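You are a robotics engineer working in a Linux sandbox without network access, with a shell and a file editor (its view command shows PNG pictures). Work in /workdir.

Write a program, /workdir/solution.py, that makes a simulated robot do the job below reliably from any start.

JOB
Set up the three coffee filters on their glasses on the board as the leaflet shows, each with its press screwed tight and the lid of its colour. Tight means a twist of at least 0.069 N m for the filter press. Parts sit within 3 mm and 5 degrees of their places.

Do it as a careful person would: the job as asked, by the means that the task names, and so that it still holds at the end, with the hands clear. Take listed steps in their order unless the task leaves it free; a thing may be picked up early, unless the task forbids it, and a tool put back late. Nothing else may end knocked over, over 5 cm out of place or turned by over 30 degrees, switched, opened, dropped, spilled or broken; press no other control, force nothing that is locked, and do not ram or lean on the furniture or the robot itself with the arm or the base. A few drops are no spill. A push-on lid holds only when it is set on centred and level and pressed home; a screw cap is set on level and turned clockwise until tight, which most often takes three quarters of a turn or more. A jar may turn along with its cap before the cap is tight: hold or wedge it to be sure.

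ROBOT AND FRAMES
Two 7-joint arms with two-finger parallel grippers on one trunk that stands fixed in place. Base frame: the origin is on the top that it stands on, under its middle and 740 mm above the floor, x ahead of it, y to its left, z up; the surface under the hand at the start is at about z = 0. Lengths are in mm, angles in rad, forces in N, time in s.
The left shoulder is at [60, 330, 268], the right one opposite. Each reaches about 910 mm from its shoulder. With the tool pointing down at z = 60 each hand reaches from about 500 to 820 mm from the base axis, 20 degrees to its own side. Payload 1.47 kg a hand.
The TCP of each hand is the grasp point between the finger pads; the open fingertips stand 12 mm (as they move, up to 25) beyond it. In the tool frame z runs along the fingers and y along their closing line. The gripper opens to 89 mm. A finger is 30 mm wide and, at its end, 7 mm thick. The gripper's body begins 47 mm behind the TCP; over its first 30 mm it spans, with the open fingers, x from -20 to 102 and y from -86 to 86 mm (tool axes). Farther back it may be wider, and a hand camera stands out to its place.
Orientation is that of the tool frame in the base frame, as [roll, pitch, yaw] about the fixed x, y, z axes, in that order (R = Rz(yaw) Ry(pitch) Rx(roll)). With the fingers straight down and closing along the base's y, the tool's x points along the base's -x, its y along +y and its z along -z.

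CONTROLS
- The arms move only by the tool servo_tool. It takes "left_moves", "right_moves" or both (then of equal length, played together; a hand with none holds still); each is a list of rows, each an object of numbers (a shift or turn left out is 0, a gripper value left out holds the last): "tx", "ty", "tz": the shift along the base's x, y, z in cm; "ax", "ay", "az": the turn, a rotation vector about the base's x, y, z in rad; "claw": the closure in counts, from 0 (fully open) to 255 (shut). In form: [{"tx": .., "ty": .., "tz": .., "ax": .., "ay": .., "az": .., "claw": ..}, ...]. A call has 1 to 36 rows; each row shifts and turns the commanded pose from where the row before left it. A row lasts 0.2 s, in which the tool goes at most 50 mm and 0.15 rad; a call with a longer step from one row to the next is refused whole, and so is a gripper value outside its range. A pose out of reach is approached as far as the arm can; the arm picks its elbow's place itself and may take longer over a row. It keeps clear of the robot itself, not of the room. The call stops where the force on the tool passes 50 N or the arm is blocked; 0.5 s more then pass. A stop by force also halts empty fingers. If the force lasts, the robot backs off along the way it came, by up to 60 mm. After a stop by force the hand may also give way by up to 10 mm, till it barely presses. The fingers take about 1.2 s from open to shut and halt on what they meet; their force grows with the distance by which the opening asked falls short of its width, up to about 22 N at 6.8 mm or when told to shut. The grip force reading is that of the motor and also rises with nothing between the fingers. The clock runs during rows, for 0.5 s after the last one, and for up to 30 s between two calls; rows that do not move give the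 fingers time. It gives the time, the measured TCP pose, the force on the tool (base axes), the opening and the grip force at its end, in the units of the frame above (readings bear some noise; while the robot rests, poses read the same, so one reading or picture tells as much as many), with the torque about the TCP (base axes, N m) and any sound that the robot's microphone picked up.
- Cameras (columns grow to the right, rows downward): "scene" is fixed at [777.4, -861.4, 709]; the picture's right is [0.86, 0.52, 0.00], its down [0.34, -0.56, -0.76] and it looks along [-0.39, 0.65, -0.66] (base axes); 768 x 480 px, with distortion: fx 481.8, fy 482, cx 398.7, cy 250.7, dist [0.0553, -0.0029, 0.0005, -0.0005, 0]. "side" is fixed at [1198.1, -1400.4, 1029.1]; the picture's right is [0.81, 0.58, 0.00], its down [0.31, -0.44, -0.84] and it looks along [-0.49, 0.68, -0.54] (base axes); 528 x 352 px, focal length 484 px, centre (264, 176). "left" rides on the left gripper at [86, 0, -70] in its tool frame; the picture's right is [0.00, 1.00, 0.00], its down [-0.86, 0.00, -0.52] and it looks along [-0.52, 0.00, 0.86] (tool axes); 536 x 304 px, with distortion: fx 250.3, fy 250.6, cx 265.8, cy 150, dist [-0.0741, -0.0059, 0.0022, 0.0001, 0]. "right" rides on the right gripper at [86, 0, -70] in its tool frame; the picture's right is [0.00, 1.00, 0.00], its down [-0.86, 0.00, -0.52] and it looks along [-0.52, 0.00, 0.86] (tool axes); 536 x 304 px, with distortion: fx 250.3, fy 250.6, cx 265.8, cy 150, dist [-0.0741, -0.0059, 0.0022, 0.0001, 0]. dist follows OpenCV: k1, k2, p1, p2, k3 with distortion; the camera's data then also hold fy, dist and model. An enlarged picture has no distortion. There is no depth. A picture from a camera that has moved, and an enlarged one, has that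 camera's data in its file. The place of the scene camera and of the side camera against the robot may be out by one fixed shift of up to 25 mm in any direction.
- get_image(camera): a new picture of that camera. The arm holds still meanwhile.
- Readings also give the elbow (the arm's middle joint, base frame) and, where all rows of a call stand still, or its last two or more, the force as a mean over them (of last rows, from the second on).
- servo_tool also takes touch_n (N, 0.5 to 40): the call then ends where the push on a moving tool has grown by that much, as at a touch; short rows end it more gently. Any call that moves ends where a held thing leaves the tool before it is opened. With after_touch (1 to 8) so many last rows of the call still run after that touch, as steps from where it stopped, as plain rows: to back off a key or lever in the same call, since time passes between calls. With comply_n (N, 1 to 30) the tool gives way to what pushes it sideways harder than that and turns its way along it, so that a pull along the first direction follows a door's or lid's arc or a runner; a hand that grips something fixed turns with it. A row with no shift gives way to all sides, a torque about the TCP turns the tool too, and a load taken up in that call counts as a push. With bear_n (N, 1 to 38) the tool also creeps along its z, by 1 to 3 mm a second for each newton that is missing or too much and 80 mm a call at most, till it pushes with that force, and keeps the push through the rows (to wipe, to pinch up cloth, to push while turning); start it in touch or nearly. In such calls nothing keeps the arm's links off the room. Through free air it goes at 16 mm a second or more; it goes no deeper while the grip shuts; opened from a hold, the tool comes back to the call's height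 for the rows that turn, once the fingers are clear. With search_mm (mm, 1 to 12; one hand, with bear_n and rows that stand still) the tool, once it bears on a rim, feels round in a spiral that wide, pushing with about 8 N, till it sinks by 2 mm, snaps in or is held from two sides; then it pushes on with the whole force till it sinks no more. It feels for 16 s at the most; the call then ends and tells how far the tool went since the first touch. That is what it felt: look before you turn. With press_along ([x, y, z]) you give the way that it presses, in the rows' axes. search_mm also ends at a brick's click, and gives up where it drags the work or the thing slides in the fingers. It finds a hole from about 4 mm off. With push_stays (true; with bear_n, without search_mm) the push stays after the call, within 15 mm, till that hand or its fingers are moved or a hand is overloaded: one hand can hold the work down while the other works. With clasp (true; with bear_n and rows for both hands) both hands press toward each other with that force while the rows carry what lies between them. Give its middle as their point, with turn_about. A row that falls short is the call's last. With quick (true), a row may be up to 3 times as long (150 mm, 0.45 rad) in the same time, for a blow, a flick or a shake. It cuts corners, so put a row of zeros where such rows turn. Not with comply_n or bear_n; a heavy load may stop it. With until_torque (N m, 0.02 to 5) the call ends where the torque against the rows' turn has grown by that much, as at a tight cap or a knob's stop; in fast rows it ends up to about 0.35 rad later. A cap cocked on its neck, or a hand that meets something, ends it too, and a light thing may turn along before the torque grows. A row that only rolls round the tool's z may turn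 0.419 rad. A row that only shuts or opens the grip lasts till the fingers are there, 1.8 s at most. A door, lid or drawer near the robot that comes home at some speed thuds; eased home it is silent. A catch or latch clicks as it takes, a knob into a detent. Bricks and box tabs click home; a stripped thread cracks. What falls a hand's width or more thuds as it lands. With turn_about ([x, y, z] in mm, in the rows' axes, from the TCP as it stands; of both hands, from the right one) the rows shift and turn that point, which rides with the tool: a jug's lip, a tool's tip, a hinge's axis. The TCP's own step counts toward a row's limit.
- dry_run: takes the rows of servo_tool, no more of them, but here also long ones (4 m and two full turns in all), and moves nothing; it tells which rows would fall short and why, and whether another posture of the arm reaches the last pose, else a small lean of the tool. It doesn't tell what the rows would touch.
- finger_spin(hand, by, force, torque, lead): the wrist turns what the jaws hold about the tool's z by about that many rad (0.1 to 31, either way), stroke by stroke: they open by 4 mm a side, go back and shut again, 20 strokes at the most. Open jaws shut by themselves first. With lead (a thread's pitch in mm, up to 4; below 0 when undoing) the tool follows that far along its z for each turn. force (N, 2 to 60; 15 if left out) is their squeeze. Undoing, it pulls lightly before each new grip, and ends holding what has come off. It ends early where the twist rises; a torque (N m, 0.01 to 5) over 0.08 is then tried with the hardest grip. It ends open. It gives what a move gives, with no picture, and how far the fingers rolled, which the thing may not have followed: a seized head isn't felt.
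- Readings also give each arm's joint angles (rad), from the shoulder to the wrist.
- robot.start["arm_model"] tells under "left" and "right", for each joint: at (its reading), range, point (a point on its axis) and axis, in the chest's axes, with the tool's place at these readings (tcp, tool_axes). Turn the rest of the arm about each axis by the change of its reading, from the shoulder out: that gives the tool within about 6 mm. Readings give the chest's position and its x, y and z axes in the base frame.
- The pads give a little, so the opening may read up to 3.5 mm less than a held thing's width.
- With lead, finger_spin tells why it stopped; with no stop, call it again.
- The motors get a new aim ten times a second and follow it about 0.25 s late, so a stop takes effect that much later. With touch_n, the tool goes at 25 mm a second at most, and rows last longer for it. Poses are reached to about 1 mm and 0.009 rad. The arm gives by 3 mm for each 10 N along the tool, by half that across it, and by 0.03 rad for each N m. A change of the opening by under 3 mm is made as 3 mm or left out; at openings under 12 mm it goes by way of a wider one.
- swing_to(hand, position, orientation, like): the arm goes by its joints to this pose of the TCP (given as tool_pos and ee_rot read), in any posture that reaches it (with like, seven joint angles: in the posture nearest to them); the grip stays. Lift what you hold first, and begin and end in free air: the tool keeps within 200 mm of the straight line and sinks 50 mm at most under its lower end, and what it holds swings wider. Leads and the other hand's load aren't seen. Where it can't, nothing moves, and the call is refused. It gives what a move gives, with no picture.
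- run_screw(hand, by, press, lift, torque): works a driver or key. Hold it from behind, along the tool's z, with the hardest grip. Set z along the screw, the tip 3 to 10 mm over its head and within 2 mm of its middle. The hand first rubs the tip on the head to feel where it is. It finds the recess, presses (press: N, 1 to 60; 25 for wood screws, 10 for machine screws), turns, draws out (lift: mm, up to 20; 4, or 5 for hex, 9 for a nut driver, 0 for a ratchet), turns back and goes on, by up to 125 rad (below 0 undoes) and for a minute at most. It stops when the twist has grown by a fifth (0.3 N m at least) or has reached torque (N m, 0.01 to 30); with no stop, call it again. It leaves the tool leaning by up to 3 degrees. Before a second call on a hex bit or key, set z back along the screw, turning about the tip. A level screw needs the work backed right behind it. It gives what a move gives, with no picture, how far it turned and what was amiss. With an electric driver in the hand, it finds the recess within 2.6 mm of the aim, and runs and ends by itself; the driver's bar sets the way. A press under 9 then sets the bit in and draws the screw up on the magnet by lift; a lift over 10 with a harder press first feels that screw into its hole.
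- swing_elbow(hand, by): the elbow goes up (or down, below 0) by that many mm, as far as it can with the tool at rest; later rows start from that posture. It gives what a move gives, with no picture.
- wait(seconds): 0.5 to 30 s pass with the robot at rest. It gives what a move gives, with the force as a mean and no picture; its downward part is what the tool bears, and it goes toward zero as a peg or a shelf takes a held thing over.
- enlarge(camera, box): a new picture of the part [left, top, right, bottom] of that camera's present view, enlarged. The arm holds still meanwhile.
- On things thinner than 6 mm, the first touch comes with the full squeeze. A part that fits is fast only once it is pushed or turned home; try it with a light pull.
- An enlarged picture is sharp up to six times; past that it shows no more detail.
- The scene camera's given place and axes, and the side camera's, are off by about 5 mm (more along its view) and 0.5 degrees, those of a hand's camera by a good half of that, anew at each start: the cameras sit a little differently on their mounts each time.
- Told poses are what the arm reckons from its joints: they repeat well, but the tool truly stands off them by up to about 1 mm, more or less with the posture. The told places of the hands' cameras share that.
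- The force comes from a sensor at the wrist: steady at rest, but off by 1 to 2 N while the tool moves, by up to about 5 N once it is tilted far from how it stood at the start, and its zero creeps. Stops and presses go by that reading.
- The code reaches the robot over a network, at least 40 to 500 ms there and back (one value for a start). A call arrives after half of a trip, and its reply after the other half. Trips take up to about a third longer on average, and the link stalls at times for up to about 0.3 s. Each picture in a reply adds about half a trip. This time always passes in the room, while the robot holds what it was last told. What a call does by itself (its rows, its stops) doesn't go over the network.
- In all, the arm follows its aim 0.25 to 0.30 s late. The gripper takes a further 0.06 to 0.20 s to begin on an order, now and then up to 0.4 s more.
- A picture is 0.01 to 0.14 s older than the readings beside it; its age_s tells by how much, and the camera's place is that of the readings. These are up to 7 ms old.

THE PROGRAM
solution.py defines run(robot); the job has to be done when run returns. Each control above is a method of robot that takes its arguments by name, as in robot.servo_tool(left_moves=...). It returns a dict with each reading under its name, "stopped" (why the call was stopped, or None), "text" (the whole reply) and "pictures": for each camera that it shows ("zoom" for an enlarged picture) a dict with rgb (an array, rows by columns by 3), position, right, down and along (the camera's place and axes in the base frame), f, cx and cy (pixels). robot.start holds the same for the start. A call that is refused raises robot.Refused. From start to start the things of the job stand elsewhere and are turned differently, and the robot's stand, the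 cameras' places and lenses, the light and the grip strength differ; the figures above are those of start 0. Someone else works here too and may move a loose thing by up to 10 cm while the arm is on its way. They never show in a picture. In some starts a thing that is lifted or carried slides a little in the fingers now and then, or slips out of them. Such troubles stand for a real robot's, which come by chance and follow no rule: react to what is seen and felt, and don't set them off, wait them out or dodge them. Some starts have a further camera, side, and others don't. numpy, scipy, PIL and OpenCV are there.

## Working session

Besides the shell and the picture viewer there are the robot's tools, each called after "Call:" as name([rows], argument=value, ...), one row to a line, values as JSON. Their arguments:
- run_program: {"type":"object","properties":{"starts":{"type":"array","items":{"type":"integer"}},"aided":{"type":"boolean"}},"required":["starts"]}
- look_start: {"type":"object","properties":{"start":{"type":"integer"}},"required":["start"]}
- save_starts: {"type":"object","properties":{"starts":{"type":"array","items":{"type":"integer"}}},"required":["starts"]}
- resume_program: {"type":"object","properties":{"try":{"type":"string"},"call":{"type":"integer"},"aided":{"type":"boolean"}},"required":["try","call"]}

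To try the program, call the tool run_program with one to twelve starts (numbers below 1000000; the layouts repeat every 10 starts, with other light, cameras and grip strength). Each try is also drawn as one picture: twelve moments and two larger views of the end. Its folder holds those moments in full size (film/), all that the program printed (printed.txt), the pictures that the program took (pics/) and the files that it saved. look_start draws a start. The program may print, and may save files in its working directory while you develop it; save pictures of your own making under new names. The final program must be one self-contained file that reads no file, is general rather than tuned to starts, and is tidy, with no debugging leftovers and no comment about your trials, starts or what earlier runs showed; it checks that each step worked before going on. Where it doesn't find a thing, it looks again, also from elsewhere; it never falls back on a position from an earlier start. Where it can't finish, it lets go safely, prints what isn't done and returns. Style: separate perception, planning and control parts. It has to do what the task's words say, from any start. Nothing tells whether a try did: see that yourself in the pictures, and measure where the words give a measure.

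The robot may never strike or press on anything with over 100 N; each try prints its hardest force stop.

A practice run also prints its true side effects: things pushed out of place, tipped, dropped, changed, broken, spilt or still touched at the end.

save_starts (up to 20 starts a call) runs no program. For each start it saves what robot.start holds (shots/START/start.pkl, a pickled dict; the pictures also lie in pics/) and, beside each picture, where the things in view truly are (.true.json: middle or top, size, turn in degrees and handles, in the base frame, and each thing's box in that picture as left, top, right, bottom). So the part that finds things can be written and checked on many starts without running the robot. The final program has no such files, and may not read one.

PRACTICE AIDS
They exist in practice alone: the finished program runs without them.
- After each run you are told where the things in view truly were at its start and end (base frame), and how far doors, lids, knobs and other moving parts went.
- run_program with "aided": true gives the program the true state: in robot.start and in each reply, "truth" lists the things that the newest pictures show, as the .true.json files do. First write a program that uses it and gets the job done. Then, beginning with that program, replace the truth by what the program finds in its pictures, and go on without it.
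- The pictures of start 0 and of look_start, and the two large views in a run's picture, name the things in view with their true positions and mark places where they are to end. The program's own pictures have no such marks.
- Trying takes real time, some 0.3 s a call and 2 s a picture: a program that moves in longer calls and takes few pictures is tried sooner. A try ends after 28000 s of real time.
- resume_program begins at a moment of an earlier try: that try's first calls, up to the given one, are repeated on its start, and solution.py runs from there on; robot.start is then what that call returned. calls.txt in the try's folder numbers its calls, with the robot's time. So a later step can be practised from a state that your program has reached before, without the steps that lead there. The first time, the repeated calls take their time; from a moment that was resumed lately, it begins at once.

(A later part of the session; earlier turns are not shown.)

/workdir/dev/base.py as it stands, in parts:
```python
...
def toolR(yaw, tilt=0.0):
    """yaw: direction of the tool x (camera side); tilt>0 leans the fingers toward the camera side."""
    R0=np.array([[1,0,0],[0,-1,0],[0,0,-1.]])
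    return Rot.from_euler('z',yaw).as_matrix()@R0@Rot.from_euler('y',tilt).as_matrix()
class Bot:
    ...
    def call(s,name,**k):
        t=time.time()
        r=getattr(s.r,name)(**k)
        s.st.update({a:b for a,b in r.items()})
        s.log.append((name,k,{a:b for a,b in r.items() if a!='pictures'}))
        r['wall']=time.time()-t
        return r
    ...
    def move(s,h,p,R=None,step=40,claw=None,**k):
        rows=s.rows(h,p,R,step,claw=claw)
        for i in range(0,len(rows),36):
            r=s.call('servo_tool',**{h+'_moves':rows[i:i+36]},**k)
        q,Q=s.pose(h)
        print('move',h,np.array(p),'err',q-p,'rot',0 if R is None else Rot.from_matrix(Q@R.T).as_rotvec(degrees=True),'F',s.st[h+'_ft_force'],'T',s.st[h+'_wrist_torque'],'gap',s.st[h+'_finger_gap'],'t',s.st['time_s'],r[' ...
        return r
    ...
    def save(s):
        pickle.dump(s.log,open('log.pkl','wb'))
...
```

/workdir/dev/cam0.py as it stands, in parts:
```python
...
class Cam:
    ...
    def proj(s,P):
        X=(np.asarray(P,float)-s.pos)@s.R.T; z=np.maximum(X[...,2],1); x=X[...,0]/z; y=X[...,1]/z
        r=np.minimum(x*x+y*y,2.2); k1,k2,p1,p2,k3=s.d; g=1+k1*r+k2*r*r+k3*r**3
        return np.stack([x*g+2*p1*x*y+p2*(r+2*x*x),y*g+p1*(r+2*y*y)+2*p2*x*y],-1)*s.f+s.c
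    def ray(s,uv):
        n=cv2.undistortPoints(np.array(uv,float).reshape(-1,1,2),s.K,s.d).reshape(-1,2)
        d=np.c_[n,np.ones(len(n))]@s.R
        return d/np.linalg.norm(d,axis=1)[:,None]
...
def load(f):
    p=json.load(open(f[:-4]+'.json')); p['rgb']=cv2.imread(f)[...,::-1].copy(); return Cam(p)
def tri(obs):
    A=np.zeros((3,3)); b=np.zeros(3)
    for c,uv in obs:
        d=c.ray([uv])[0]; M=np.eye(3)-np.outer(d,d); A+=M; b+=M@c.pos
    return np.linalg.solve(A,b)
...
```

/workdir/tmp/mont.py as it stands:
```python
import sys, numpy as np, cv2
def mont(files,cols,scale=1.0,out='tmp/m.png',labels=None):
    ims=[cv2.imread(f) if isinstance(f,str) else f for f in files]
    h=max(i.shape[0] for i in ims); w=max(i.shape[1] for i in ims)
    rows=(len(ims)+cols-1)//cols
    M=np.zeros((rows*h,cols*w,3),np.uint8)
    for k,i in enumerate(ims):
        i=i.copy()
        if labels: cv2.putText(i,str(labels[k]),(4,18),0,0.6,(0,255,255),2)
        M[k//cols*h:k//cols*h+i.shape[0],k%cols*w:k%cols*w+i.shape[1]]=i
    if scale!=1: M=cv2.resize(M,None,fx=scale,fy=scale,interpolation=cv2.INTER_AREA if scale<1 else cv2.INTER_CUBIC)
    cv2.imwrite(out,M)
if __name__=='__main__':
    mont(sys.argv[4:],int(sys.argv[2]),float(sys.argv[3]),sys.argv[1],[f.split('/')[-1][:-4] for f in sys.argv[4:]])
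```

View /workdir/tmp/a.png

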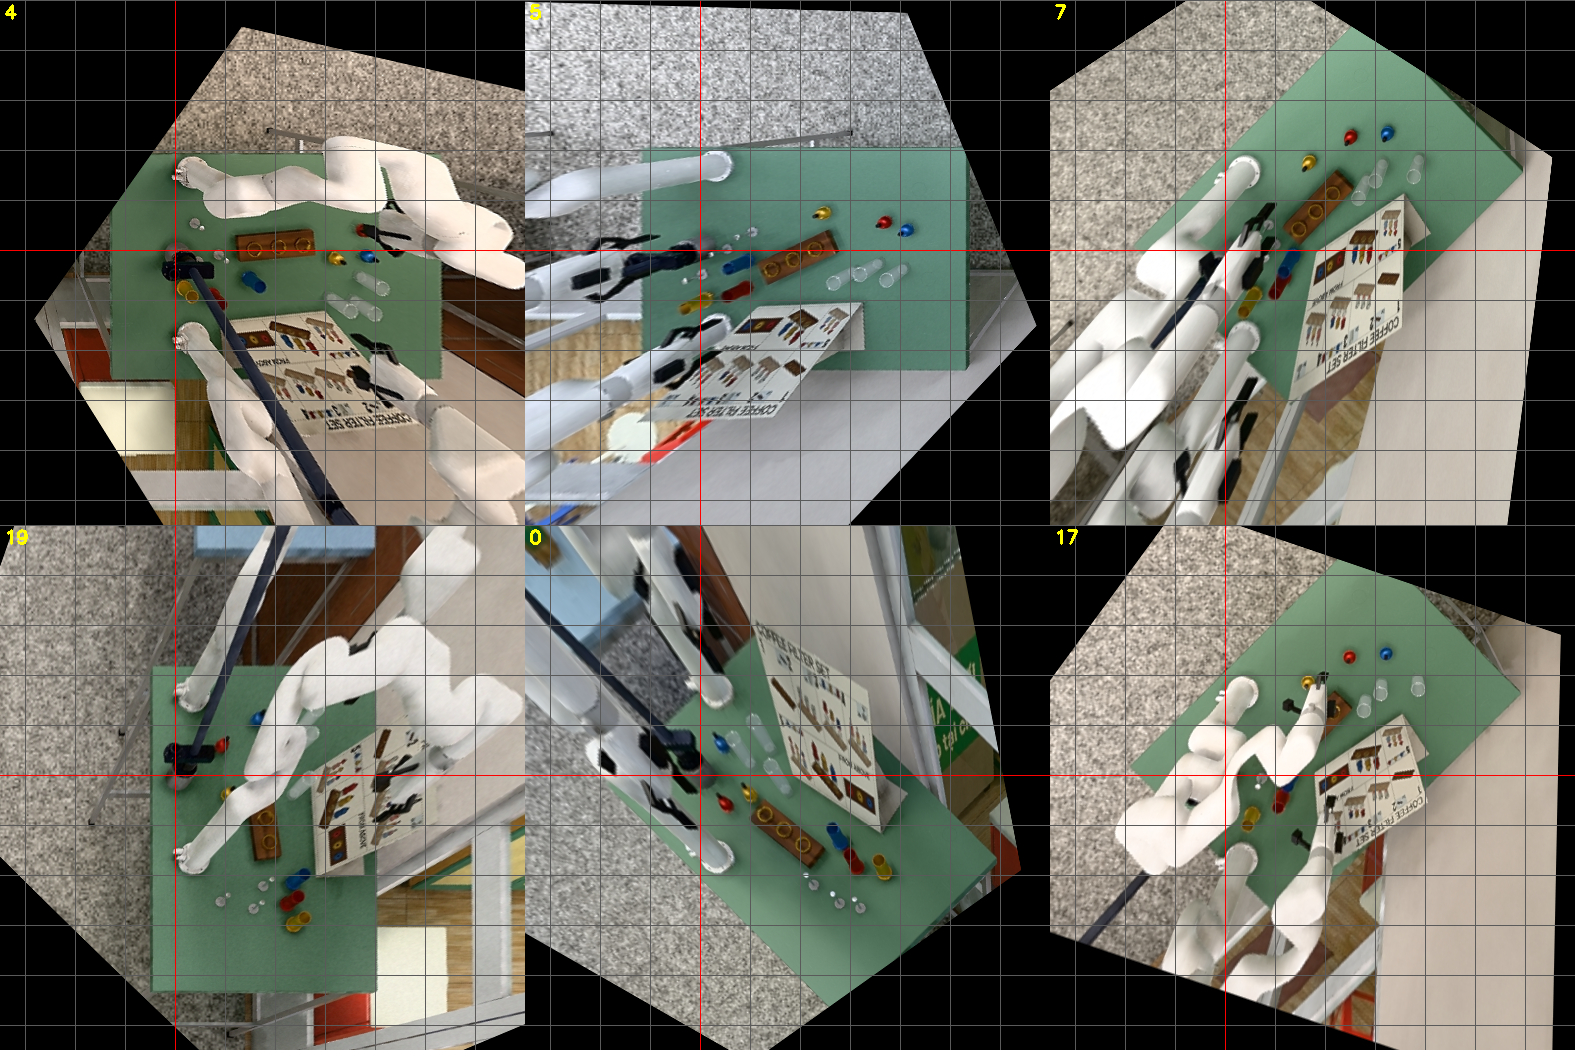

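View /workdir/tmp/b.png

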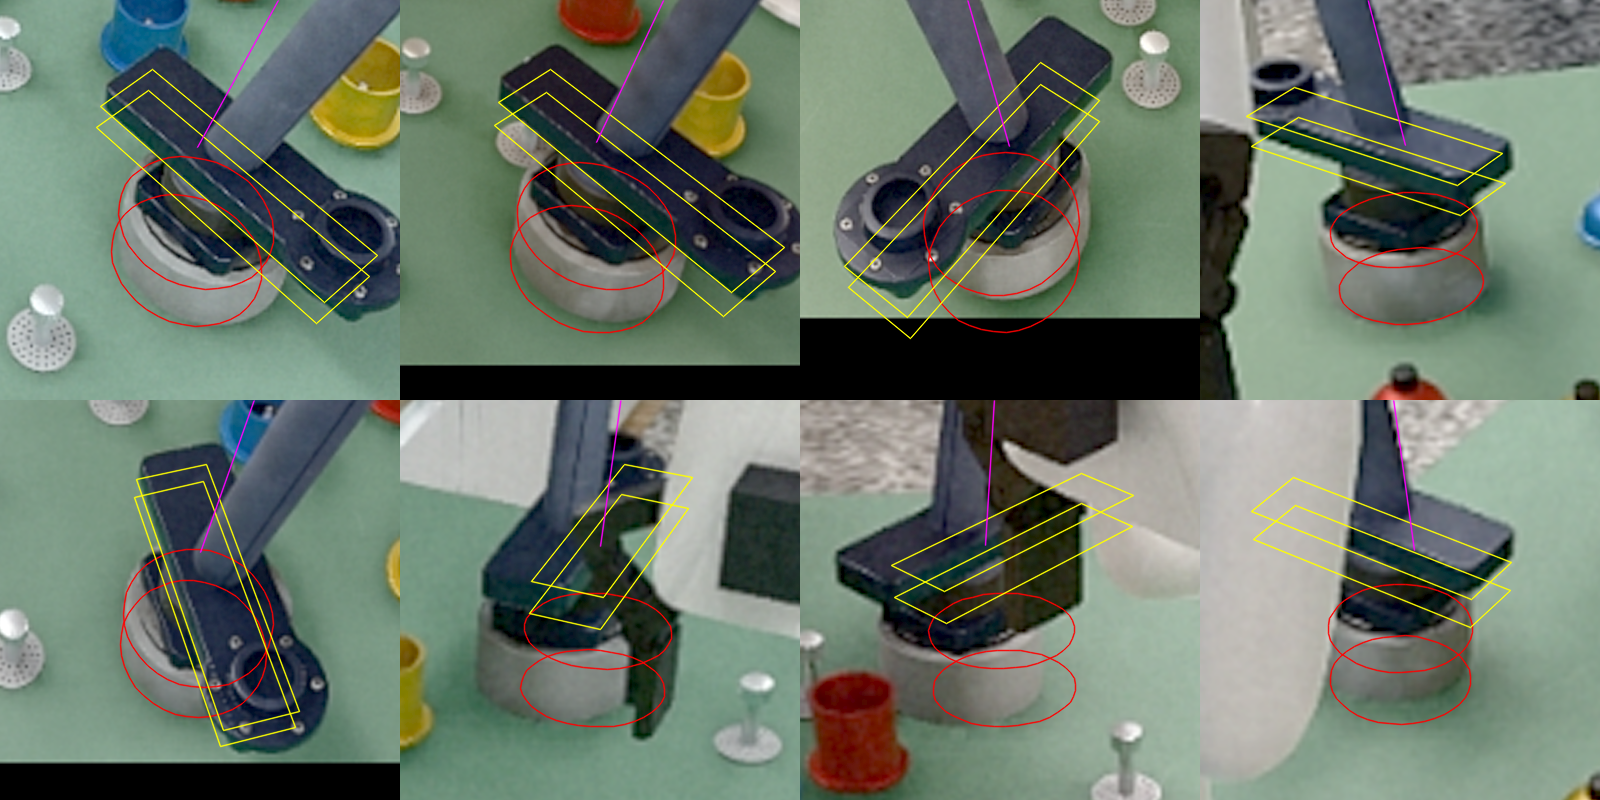

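```bash
cd /workdir; mkdir -p src; cat > dev/e2.py <<'E'
def run(robot):
    b=Bot(robot); T=robot.start['truth']
    def show(tag,r,h='left'):
        print(tag,r['stopped'],'t',r.get('time_s'),r.get(h+'_tool_pos'),r.get(h+'_ee_rot'),r.get(h+'_joint angles'),r.get(h+'_elbow'),'wall %.1f'%r['wall'])
    def swing(h,p,R,like=None):
        try:
            k=dict(like=[float(x) for x in like]) if like is not None else {}
            r=b.call('swing_to',hand=h,position=[float(x) for x in p],orientation=[float(x) for x in Rot.from_matrix(R).as_euler('xyz')],**k); show('swing',r,h); return r
        except robot.Refused as e: print('refused',e)
    try:
        r=b.call('swing_elbow',hand='left',by=300); show('elbow',r); print(r['text'][-300:])
        r=b.call('swing_elbow',hand='left',by=300); show('elbow',r)
        r=swing('left',[400,250,300],toolR(0),[0.23,-0.2,0,2,0,1.2,0]); print(r['text'][-300:])
        r=swing('left',[400,250,300],toolR(0),[0.23+0.8,-0.2,-0.8,2,0,1.2,0])
        r=swing('left',[400,250,300],toolR(0),[0.23,-0.2,0,2,0,1.2,0])
        r=b.call('servo_tool',left_moves=[dict(az=0.4)]*4); show('roll',r)
        r=b.call('servo_tool',left_moves=[dict(az=-0.1)]*16); show('slowroll',r)
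        swing('right',[300,-300,420],toolR(0),[0.1,-0.7,0,2,0,1.8,0])
        swing('left',[700,0,200],toolR(-0.5,0.7),[0.5,0.5,0,1.4,0,0.5,0])
        for i in range(4): b.move('left',[700,0,190],toolR(-0.5,0.7))
        for d in (0.3,0.3,0.3,-0.3,-0.3,1,-1):
            r=b.call('servo_tool',left_moves=[dict(tx=d/10)]); show('step %.1f'%d,r)
        r=b.call('wait',seconds=1); show('wait',r)
        swing('left',[150,130,250],toolR(-1.2,0),[1.2,-0.7,0,2.6,0,1.2,0])
        for y in (-1.57,-2.2):
            b.move('left',[100,130,220],toolR(y,0)); b.call('get_image',camera='left')
        b.move('left',[200,130,250],toolR(-1.6,0))
        b.move('left',[200,0,250],toolR(-2.9,0.0)); b.call('get_image',camera='left')
        b.move('left',[170,0,200],toolR(-3.14,0.9)); b.call('get_image',camera='left')
        b.move('left',[250,0,300],toolR(-3.14,0.9)); b.call('get_image',camera='left')
        b.move('left',[300,0,350],toolR(-1.57,0.9)); b.call('get_image',camera='left')
        b.move('left',[300,0,350],toolR(-1.57,1.5)); b.call('get_image',camera='left')
        b.move('left',[400,0,350],toolR(-1.9,1.5)); b.call('get_image',camera='left')
        b.move('left',[200,100,350],toolR(-1.57,1.7)); b.call('get_image',camera='left')
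    finally:
        b.save()
E
cat dev/base.py dev/e2.py > solution.py
```

```text
(no output)
```

Call:
run_program(starts=[3], aided=true)

```text
start 3: the program ran to its end; ended at 59 s after 41 calls; force stops 0; side effects: none; picture: runs/005_start3/film.png
truly, at the start (base frame, mm): serving board middle [454.0, 25.0, 14.0], turned 174.0 degrees; small glass middle [606.0, -102.0, 38.0], turned 174.0 degrees; red filter cup middle [219.0, -132.0, 27.0], turned -170.0 degrees; red filter lid middle [763.0, 179.0, 21.0], turned 153.0 degrees; small glass middle [712.0, -56.0, 38.0], turned -165.0 degrees; gold filter cup middle [97.0, -76.0, 27.0], turned -175.0 degrees; gold filter lid middle [703.0, 47.0, 21.0], turned 157.0 degrees; small glass middle [857.0, -19.0, 38.0], turned -166.0 degrees; blue filter cup middle [346.0, -146.0, 27.0], turned -180.0 degrees; blue filter lid middle [833.0, 76.0, 21.0], turned -170.0 degrees; filter press middle [237.0, -26.0, 23.0], turned 168.0 degrees; filter press middle [245.0, 68.0, 23.0], turned -163.0 degrees; filter press middle [25.0, 133.0, 23.0], turned 173.0 degrees; leaflet middle [500.0, -335.0, 133.0], turned -180.0 degrees
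truly, at the end (base frame, mm): serving board middle [454.0, 25.0, 14.0], turned 174.0 degrees; small glass middle [606.0, -102.0, 38.0], turned 174.0 degrees; red filter cup middle [219.0, -132.0, 27.0], turned -170.0 degrees; red filter lid middle [763.0, 179.0, 21.0], turned 153.0 degrees; small glass middle [712.0, -56.0, 38.0], turned -165.0 degrees; gold filter cup middle [97.0, -76.0, 27.0], turned -175.0 degrees; gold filter lid middle [703.0, 47.0, 21.0], turned 157.0 degrees; small glass middle [857.0, -19.0, 38.0], turned -166.0 degrees; blue filter cup middle [346.0, -146.0, 27.0], turned -180.0 degrees; blue filter lid middle [833.0, 76.0, 21.0], turned -170.0 degrees; filter press middle [237.0, -26.0, 23.0], turned 168.0 degrees; filter press middle [245.0, 68.0, 23.0], turned -163.0 degrees; filter press middle [25.0, 133.0, 23.0], turned 173.0 degrees; leaflet middle [500.0, -335.0, 133.0], turned -180.0 degrees
.295, 0.169, 0.188] [244.9, 267.2, 493.1] wall 0.5
step 1.0 None t 30.2 [701.7, 0.3, 190.6] [3.14, -0.703, -0.497] [0.272, 0.543, 0.206, 1.742, -0.295, 0.171, 0.187] [244.8, 266.9, 491.9] wall 0.4
step -1.0 None t 31.1 [700.4, -0.5, 190.7] [-3.136, -0.696, -0.508] [0.269, 0.541, 0.213, 1.74, -0.295, 0.18, 0.178] [245.0, 267.0, 492.9] wall 0.5
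wait None t 32.7 [700.1, 0.2, 189.9] [-3.138, -0.698, -0.504] [0.272, 0.541, 0.209, 1.744, -0.295, 0.176, 0.182] [245.0, 267.0, 492.9] wall 0.7
swing None t 35.3 [149.7, 130.1, 249.8] [-3.138, -0.004, -1.203] [1.152, -0.953, 0.0, 2.702, -0.002, 1.391, -0.051] [-25.0, 519.9, 480.1] wall 1.6
move left [100 130 220] err [0.3 0.3 0.2] rot [0.29 0.21 0.29] F [-0.2, 0.4, 0.2] T [-0.06, -0.03, -0.01] gap 88.8 t 36.5 None [] wall 0.7 [ 1.32 -1.02  0.04  2.81  0.04  1.36 -0.24]
move left [100 130 220] err [ 0.2 -0.7  0.1] rot [-0.15 -0.01 -0.23] F [-0.5, 0.5, 0.0] T [-0.08, -0.08, 0.0] gap 88.8 t 38.5 None [] wall 0.8 [ 1.5  -1.03 -0.1   2.81 -0.09  1.35 -0.74]
move left [200 130 250] err [0.  0.2 0.2] rot [0.23 0.03 0.34] F [-0.3, 0.1, 0.0] T [-0.01, -0.04, -0.01] gap 88.8 t 40.5 None [] wall 0.9 [ 1.22 -0.85 -0.2   2.64 -0.15  1.35 -0.47]
move left [200   0 250] err [-0.6  0.2  0.5] rot [-0.17  0.08 -0.34] F [-0.4, 0.5, 0.3] T [-0.07, -0.04, 0.0] gap 88.8 t 43.4 None [] wall 1.4 [ 1.64 -0.43 -0.41  2.36 -0.18  1.19 -1.57]
move left [170   0 200] err [ 0.2 -0.1  0.4] rot [ 0.24 -0.11  0.22] F [0.8, -1.7, 2.5] T [0.16, -0.26, -0.22] gap 88.8 t 45.9 None [] wall 1.3 [ 1.81  0.14 -1.02  2.16  0.69  1.66 -2.6 ]
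move left [250   0 300] err [-0.2  0.3 -0.1] rot [ 0.02  0.06 -0.32] F [1.0, -2.1, 2.3] T [0.19, -0.21, -0.26] gap 88.8 t 47.6 None [] wall 0.8 [ 1.59  0.3  -1.04  1.75  0.69  2.06 -2.62]
move left [300   0 350] err [1.  0.5 0.2] rot [-0.06 -0.06 -0.1 ] F [3.9, -0.8, 0.8] T [0.17, 0.35, -0.45] gap 88.8 t 51.2 None [] wall 1.6 [ 1.14 -0.73 -0.36  2.6   0.62  0.65 -1.19]
move left [300   0 350] err [-1.2 -0.4 -0.1] rot [ 0.06  0.06 -0.15] F [5.8, -2.1, 1.3] T [0.23, 0.06, -0.88] gap 88.8 t 53.2 None [] wall 0.9 [ 1.78 -1.28 -0.92  2.82  1.15  0.04 -2.03]
move left [400   0 350] err [ 1.1 -0.4 -0.3] rot [-0.32  0.14  0.08] F [6.0, -2.5, 2.7] T [0.41, -0.08, -1.0] gap 88.8 t 54.7 None [] wall 0.7 [ 1.96 -0.97 -1.39  2.3   0.74  0.81 -1.88]
move left [200 100 350] err [ 34.3 -17.    1.1] rot [ 1.91 -0.33 -2.94] F [6.4, -3.0, 1.3] T [0.16, -0.1, -0.99] gap 88.8 t 58.2 None [] wall 1.7 [ 1.19 -2.02 -1.71  3.16 -0.79  0.53 -0.8 ]
```

```bash
cd /workdir; d=$(ls -d runs/* | tail -1); head -48 $d/printed.txt | cut -c1-250;  python3 tmp/mont.py tmp/a.png 3 1 $(ls $d/pics/*.png | grep -v 000_)
```

```text
elbow None t 1.3 [405.1, 222.8, 260.4] [-3.136, 0.001, -3.14] [0.834, -0.44, -0.461, 2.325, -0.199, 1.22, -2.66] [22.0, 406.0, 553.1] wall 0.7
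0, 0.0, 0.0]
right_wrist_torque: [0.0, 0.01, 0.0]
right_finger_gap: 88.8
right_grip_force: 0.1
right_joint angles: [0.648, -0.188, 0.037, 2.054, 0.007, 1.274, -2.459]
right_elbow: [56.0, -331.1, 565.9]
chest position: [-0.2, 0.1, 268.0]
chest axes: [[1.0, 0.0, 0.0], [0.0, 1.0, 0.0], [0.0, 0.0, 1.0]]
elbow None t 2.6 [405.2, 222.8, 261.0] [-3.138, 0.002, -3.14] [0.487, -0.396, -0.164, 2.328, -0.065, 1.203, -2.78] [6.9, 368.0, 558.0] wall 0.6
swing None t 6.8 [399.8, 249.9, 300.2] [3.14, 0.002, -0.002] [0.195, -0.442, 0.028, 2.258, 0.016, 1.326, 0.216] [-17.0, 344.1, 555.0] wall 2.1
.1, -0.1]
right_wrist_torque: [-0.01, -0.01, 0.0]
right_finger_gap: 88.8
right_grip_force: 0.0
right_joint angles: [0.648, -0.188, 0.037, 2.054, 0.007, 1.274, -2.457]
right_elbow: [56.0, -331.1, 565.9]
chest position: [-0.2, 0.1, 268.0]
chest axes: [[1.0, 0.0, 0.0], [0.0, 1.0, 0.0], [0.0, 0.0, 1.0]]
swing None t 8.5 [400.1, 250.0, 300.5] [3.14, -0.002, -0.002] [0.913, -0.532, -0.539, 2.251, -0.269, 1.365, 0.489] [14.0, 434.1, 543.0] wall 1.5
swing None t 10.2 [399.6, 249.7, 299.6] [3.14, -0.002, -0.004] [0.208, -0.443, 0.019, 2.262, 0.01, 1.319, 0.22] [-17.0, 345.1, 555.0] wall 0.9
roll None t 11.7 [399.3, 250.2, 299.8] [-3.14, 0.002, 1.607] [-0.093, -0.461, 0.262, 2.258, 0.12, 1.333, 1.721] [-23.0, 309.0, 553.0] wall 0.8
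slowroll None t 15.5 [399.8, 249.8, 299.7] [-3.14, -0.004, 0.0] [0.195, -0.443, 0.031, 2.262, 0.01, 1.319, 0.222] [-17.0, 344.0, 554.9] wall 2.0
swing None t 19.2 [300.4, -299.9, 420.2] [3.14, 0.0, -0.002] [0.033, -0.723, 0.049, 2.089, 0.031, 1.773, 0.079] [-93.9, -333.1, 522.9] wall 2.1
swing None t 21.4 [700.2, 0.2, 200.3] [-3.138, -0.696, -0.499] [0.269, 0.525, 0.215, 1.735, -0.29, 0.202, 0.183] [240.7, 267.9, 495.9] wall 1.1
move left [700   0 190] err [-0.6 -1.3 -0.6] rot [-0.18 -0.1  -0.44] F [1.5, 0.1, -1.1] T [-0.06, 0.1, -0.09] gap 88.8 t 22.3 None [] wall 0.7 [ 0.27  0.54  0.21  1.75 -0.29  0.17  0.18]
move left [700   0 190] err [0.3 1.4 0.5] rot [-0.   -0.06  0.25] F [1.1, 0.3, -1.1] T [-0.07, 0.06, -0.08] gap 88.8 t 23.1 None [] wall 0.4 [ 0.27  0.54  0.21  1.75 -0.29  0.17  0.19]
move left [700   0 190] err [-0.2 -0.4 -0.5] rot [-0.14 -0.12  0.17] F [1.5, 0.5, -1.0] T [-0.09, 0.11, -0.12] gap 88.8 t 24.0 None [] wall 0.4 [ 0.28  0.54  0.2   1.75 -0.3   0.17  0.19]
move left [700   0 190] err [0.5 0.1 0.7] rot [-0.14 -0.12  0.11] F [1.2, 0.3, -1.0] T [-0.07, 0.08, -0.08] gap 88.8 t 24.9 None [] wall 0.4 [ 0.27  0.54  0.2   1.74 -0.29  0.17  0.19]
step 0.3 None t 25.8 [700.4, 0.2, 190.4] [3.14, -0.701, -0.497] [0.276, 0.541, 0.204, 1.745, -0.295, 0.169, 0.188] [244.9, 267.2, 493.1] wall 0.4
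step 0.3 None t 26.7 [700.4, 0.2, 190.5] [3.14, -0.703, -0.497] [0.276, 0.541, 0.204, 1.745, -0.295, 0.169, 0.188] [244.9, 267.2, 493.1] wall 0.5
step 0.3 None t 27.5 [700.4, 0.2, 190.5] [-3.141, -0.703, -0.497] [0.276, 0.541, 0.204, 1.745, -0.295, 0.169, 0.188] [244.9, 267.2, 493.1] wall 0.7
step -0.3 None t 28.4 [700.4, 0.2, 190.5] [3.14, -0.703, -0.497] [0.276, 0.541, 0.204, 1.745, -0.295, 0.169, 0.188] [244.9, 267.2, 493.1] wall 0.4
step -0.3 None t 29.3 [700.4, 0.2, 190.5] [3.14, -0.703, -0.497] [0.276, 0.541, 0.204, 1.745, -0.295, 0.169, 0.188] [244.9, 267.2, 493.1] wall 0.5
step 1.0 None t 30.2 [701.7, 0.3, 190.6] [3.14, -0.703, -0.497] [0.272, 0.543, 0.206, 1.742, -0.295, 0.171, 0.187] [244.8, 266.9, 491.9] wall 0.4
step -1.0 None t 31.1 [700.4, -0.5, 190.7] [-3.136, -0.696, -0.508] [0.269, 0.541, 0.213, 1.74, -0.295, 0.18, 0.178] [245.0, 267.0, 492.9] wall 0.5
wait None t 32.7 [700.1, 0.2, 189.9] [-3.138, -0.698, -0.504] [0.272, 0.541, 0.209, 1.744, -0.295, 0.176, 0.182] [245.0, 267.0, 492.9] wall 0.7
swing None t 35.3 [149.7, 130.1, 249.8] [-3.138, -0.004, -1.203] [1.152, -0.953, 0.0, 2.702, -0.002, 1.391, -0.051] [-25.0, 519.9, 480.1] wall 1.6
move left [100 130 220] err [0.3 0.3 0.2] rot [0.29 0.21 0.29] F [-0.2, 0.4, 0.2] T [-0.06, -0.03, -0.01] gap 88.8 t 36.5 None [] wall 0.7 [ 1.32 -1.02  0.04  2.81  0.04  1.36 -0.24]
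move left [100 130 220] err [ 0.2 -0.7  0.1] rot [-0.15 -0.01 -0.23] F [-0.5, 0.5, 0.0] T [-0.08, -0.08, 0.0] gap 88.8 t 38.5 None [] wall 0.8 [ 1.5  -1.03 -0.1   2.81 -0.09  1.35 -0.74]
move left [200 130 250] err [0.  0.2 0.2] rot [0.23 0.03 0.34] F [-0.3, 0.1, 0.0] T [-0.01, -0.04, -0.01] gap 88.8 t 40.5 None [] wall 0.9 [ 1.22 -0.85 -0.2   2.64 -0.15  1.35 -0.47]
move left [200   0 250] err [-0.6  0.2  0.5] rot [-0.17  0.08 -0.34] F [-0.4, 0.5, 0.3] T [-0.07, -0.04, 0.0] gap 88.8 t 43.4 None [] wall 1.4 [ 1.64 -0.43 -0.41  2.36 -0.18  1.19 -1.57]
move left [170   0 200] err [ 0.2 -0.1  0.4] rot [ 0.24 -0.11  0.22] F [0.8, -1.7, 2.5] T [0.16, -0.26, -0.22] gap 88.8 t 45.9 None [] wall 1.3 [ 1.81  0.14 -1.02  2.16  0.69  1.66 -2.6 ]
move left [250   0 300] err [-0.2  0.3 -0.1] rot [ 0.02  0.06 -0.32] F [1.0, -2.1, 2.3] T [0.19, -0.21, -0.26] gap 88.8 t 47.6 None [] wall 0.8 [ 1.59  0.3  -1.04  1.75  0.69  2.06 -2.62]
move left [300   0 350] err [1.  0.5 0.2] rot [-0.06 -0.06 -0.1 ] F [3.9, -0.8, 0.8] T [0.17, 0.35, -0.45] gap 88.8 t 51.2 None [] wall 1.6 [ 1.14 -0.73 -0.36  2.6   0.62  0.65 -1.19]
move left [300   0 350] err [-1.2 -0.4 -0.1] rot [ 0.06  0.06 -0.15] F [5.8, -2.1, 1.3] T [0.23, 0.06, -0.88] gap 88.8 t 53.2 None [] wall 0.9 [ 1.78 -1.28 -0.92  2.82  1.15  0.04 -2.03]
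move left [400   0 350] err [ 1.1 -0.4 -0.3] rot [-0.32  0.14  0.08] F [6.0, -2.5, 2.7] T [0.41, -0.08, -1.0] gap 88.8 t 54.7 None [] wall 0.7 [ 1.96 -0.97 -1.39  2.3   0.74  0.81 -1.88]
move left [200 100 350] err [ 34.3 -17.    1.1] rot [ 1.91 -0.33 -2.94] F [6.4, -3.0, 1.3] T [0.16, -0.1, -0.99] gap 88.8 t 58.2 None [] wall 1.7 [ 1.19 -2.02 -1.71  3.16 -0.79  0.53 -0.8 ]
```

View /workdir/tmp/a.png

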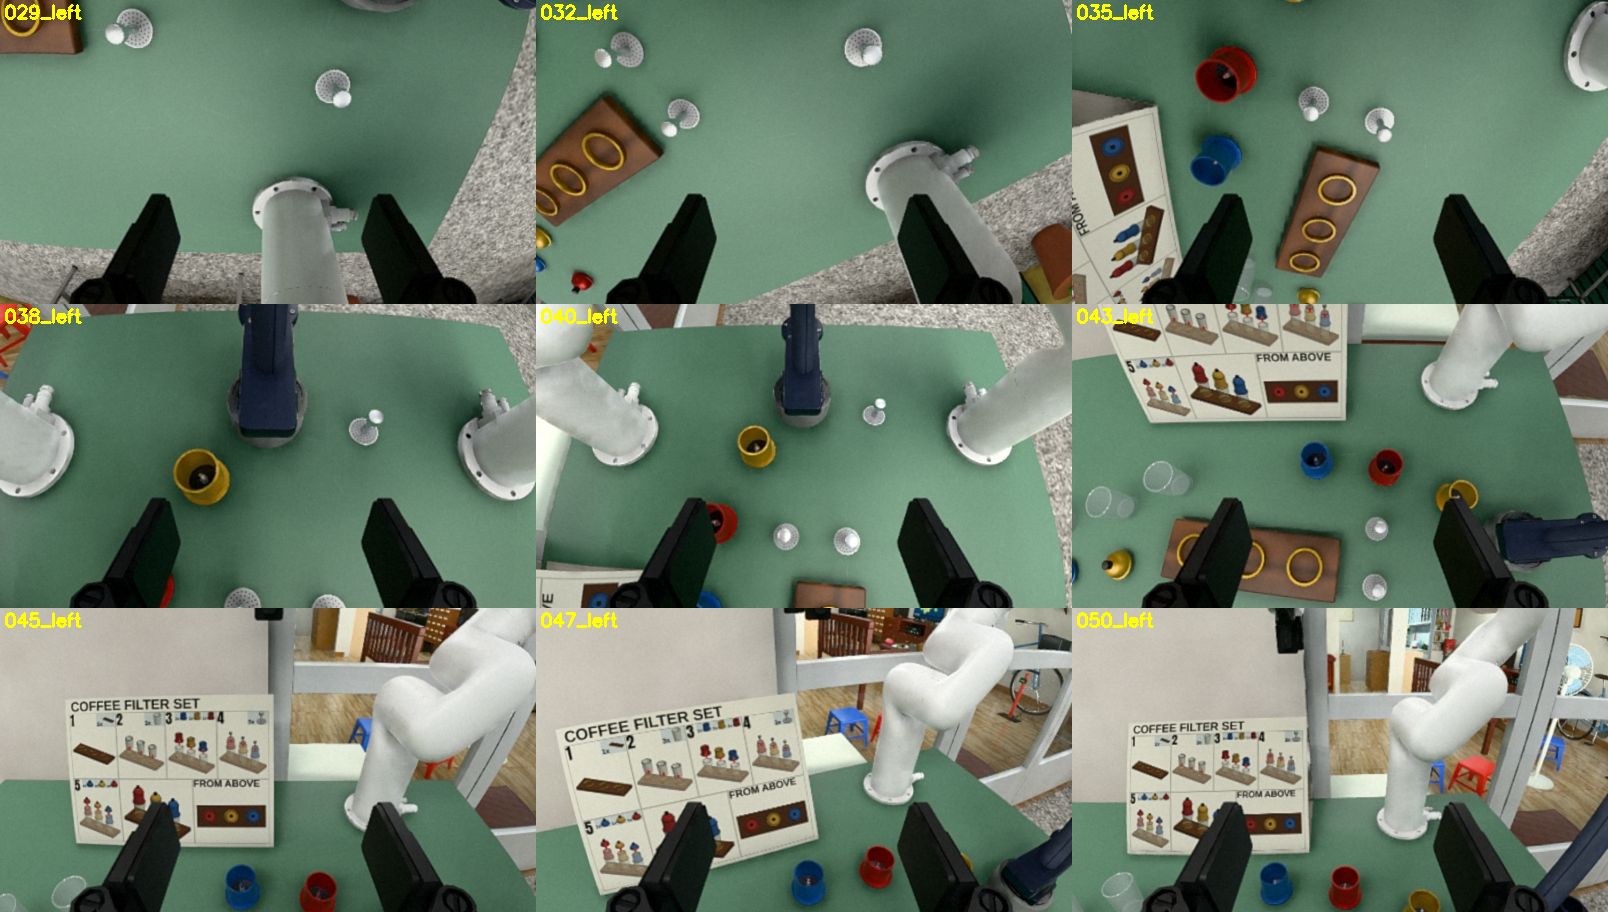

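```bash
cd /workdir; cat > tmp/t.py <<'E'
import sys; sys.path[:0]=['dev','tmp']
from cam0 import *; from mont import mont
d='runs/005_start3/pics/'
C={k:load(d+f'{k:03d}_left.png') for k in (29,32,35,38,40,43,45,47,50)}
print('bar top at post',tri([(C[45],(294,54)),(C[47],(252,57)),(C[50],(254,89))]))
print('bar bottom at post',tri([(C[45],(294,80)),(C[47],(257,84)),(C[50],(254,109))]))
print('leaflet TL',tri([(C[45],(66,92)),(C[47],(20,123)),(C[50],(56,115))]))
print('leaflet TR',tri([(C[45],(274,86)),(C[47],(259,85)),(C[50],(232,109))]))
print('leaflet BR',tri([(C[45],(274,239)),(C[47],(282,230)),(C[50],(237,244)),(C[43],(273,114))]))
print('leaflet BL',tri([(C[45],(78,235)),(C[47],(63,284)),(C[50],(56,245)),(C[43],(79,117))]))
ims=[]
for k in (38,40,43,50):
    c=C[k]; u=c.proj([0,0,60]); u=np.clip(u,[80,70],[470,240]); K=3
    M=np.array([[K,0,200-K*u[0]],[0,K,250-K*u[1]]]); o=cv2.warpAffine(c.rgb,M,(400,500),flags=cv2.INTER_CUBIC)[...,::-1]
    o=(255*(o/255.)**0.6).astype(np.uint8).copy()
    def poly(P,col): cv2.polylines(o,[(c.proj(P)@M[:,:2].T+M[:,2]).round().astype(np.int32)],False,col,1,cv2.LINE_AA)
    a=np.linspace(0,2*np.pi,40)
    for z in (0,40): poly(np.c_[50*np.cos(a),50*np.sin(a),a*0+z],(0,0,255))
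    for z in (85,105): poly(np.array([[75,26,z],[75,-26,z],[-110,-26,z],[-110,26,z],[75,26,z]]),(0,255,255))
    poly(np.linspace([0,0,100],[-120,0,800],30),(255,0,255))
    ims.append(o)
mont(ims,4,1,'tmp/b.png')
c=load('shots/19/pics/000_scene.png');c2=load('shots/12/pics/000_scene.png');c3=load('shots/4/pics/000_side.png')
for cc,uv in ((c,(235,122)),(c,(238,68)),(c,(307,273)),(c2,(610,222)),(c2,(665,40)),(c3,(383,100)),(c3,(395,20))):
    r=cc.ray([uv])[0]; print(cc.pos-r*cc.pos[1]/r[1])
E
python3 tmp/t.py
```

```text
bar top at post [ 230.92 -611.06  267.2 ]
bar bottom at post [ 233.65 -555.3   215.44]
leaflet TL [ 695.64 -382.81  267.47]
leaflet TR [ 285.02 -380.99  270.77]
leaflet BR [ 283.39 -243.93    5.75]
leaflet BL [ 701.24 -245.07    6.37]
[-154.06    0.    704.46]
[-118.87    0.    844.06]
[17.02  0.   71.87]
[-185.02    0.    727.91]
[-178.04   -0.    877.78]
[-145.34    0.    679.77]
[-138.77    0.    850.1 ]
```

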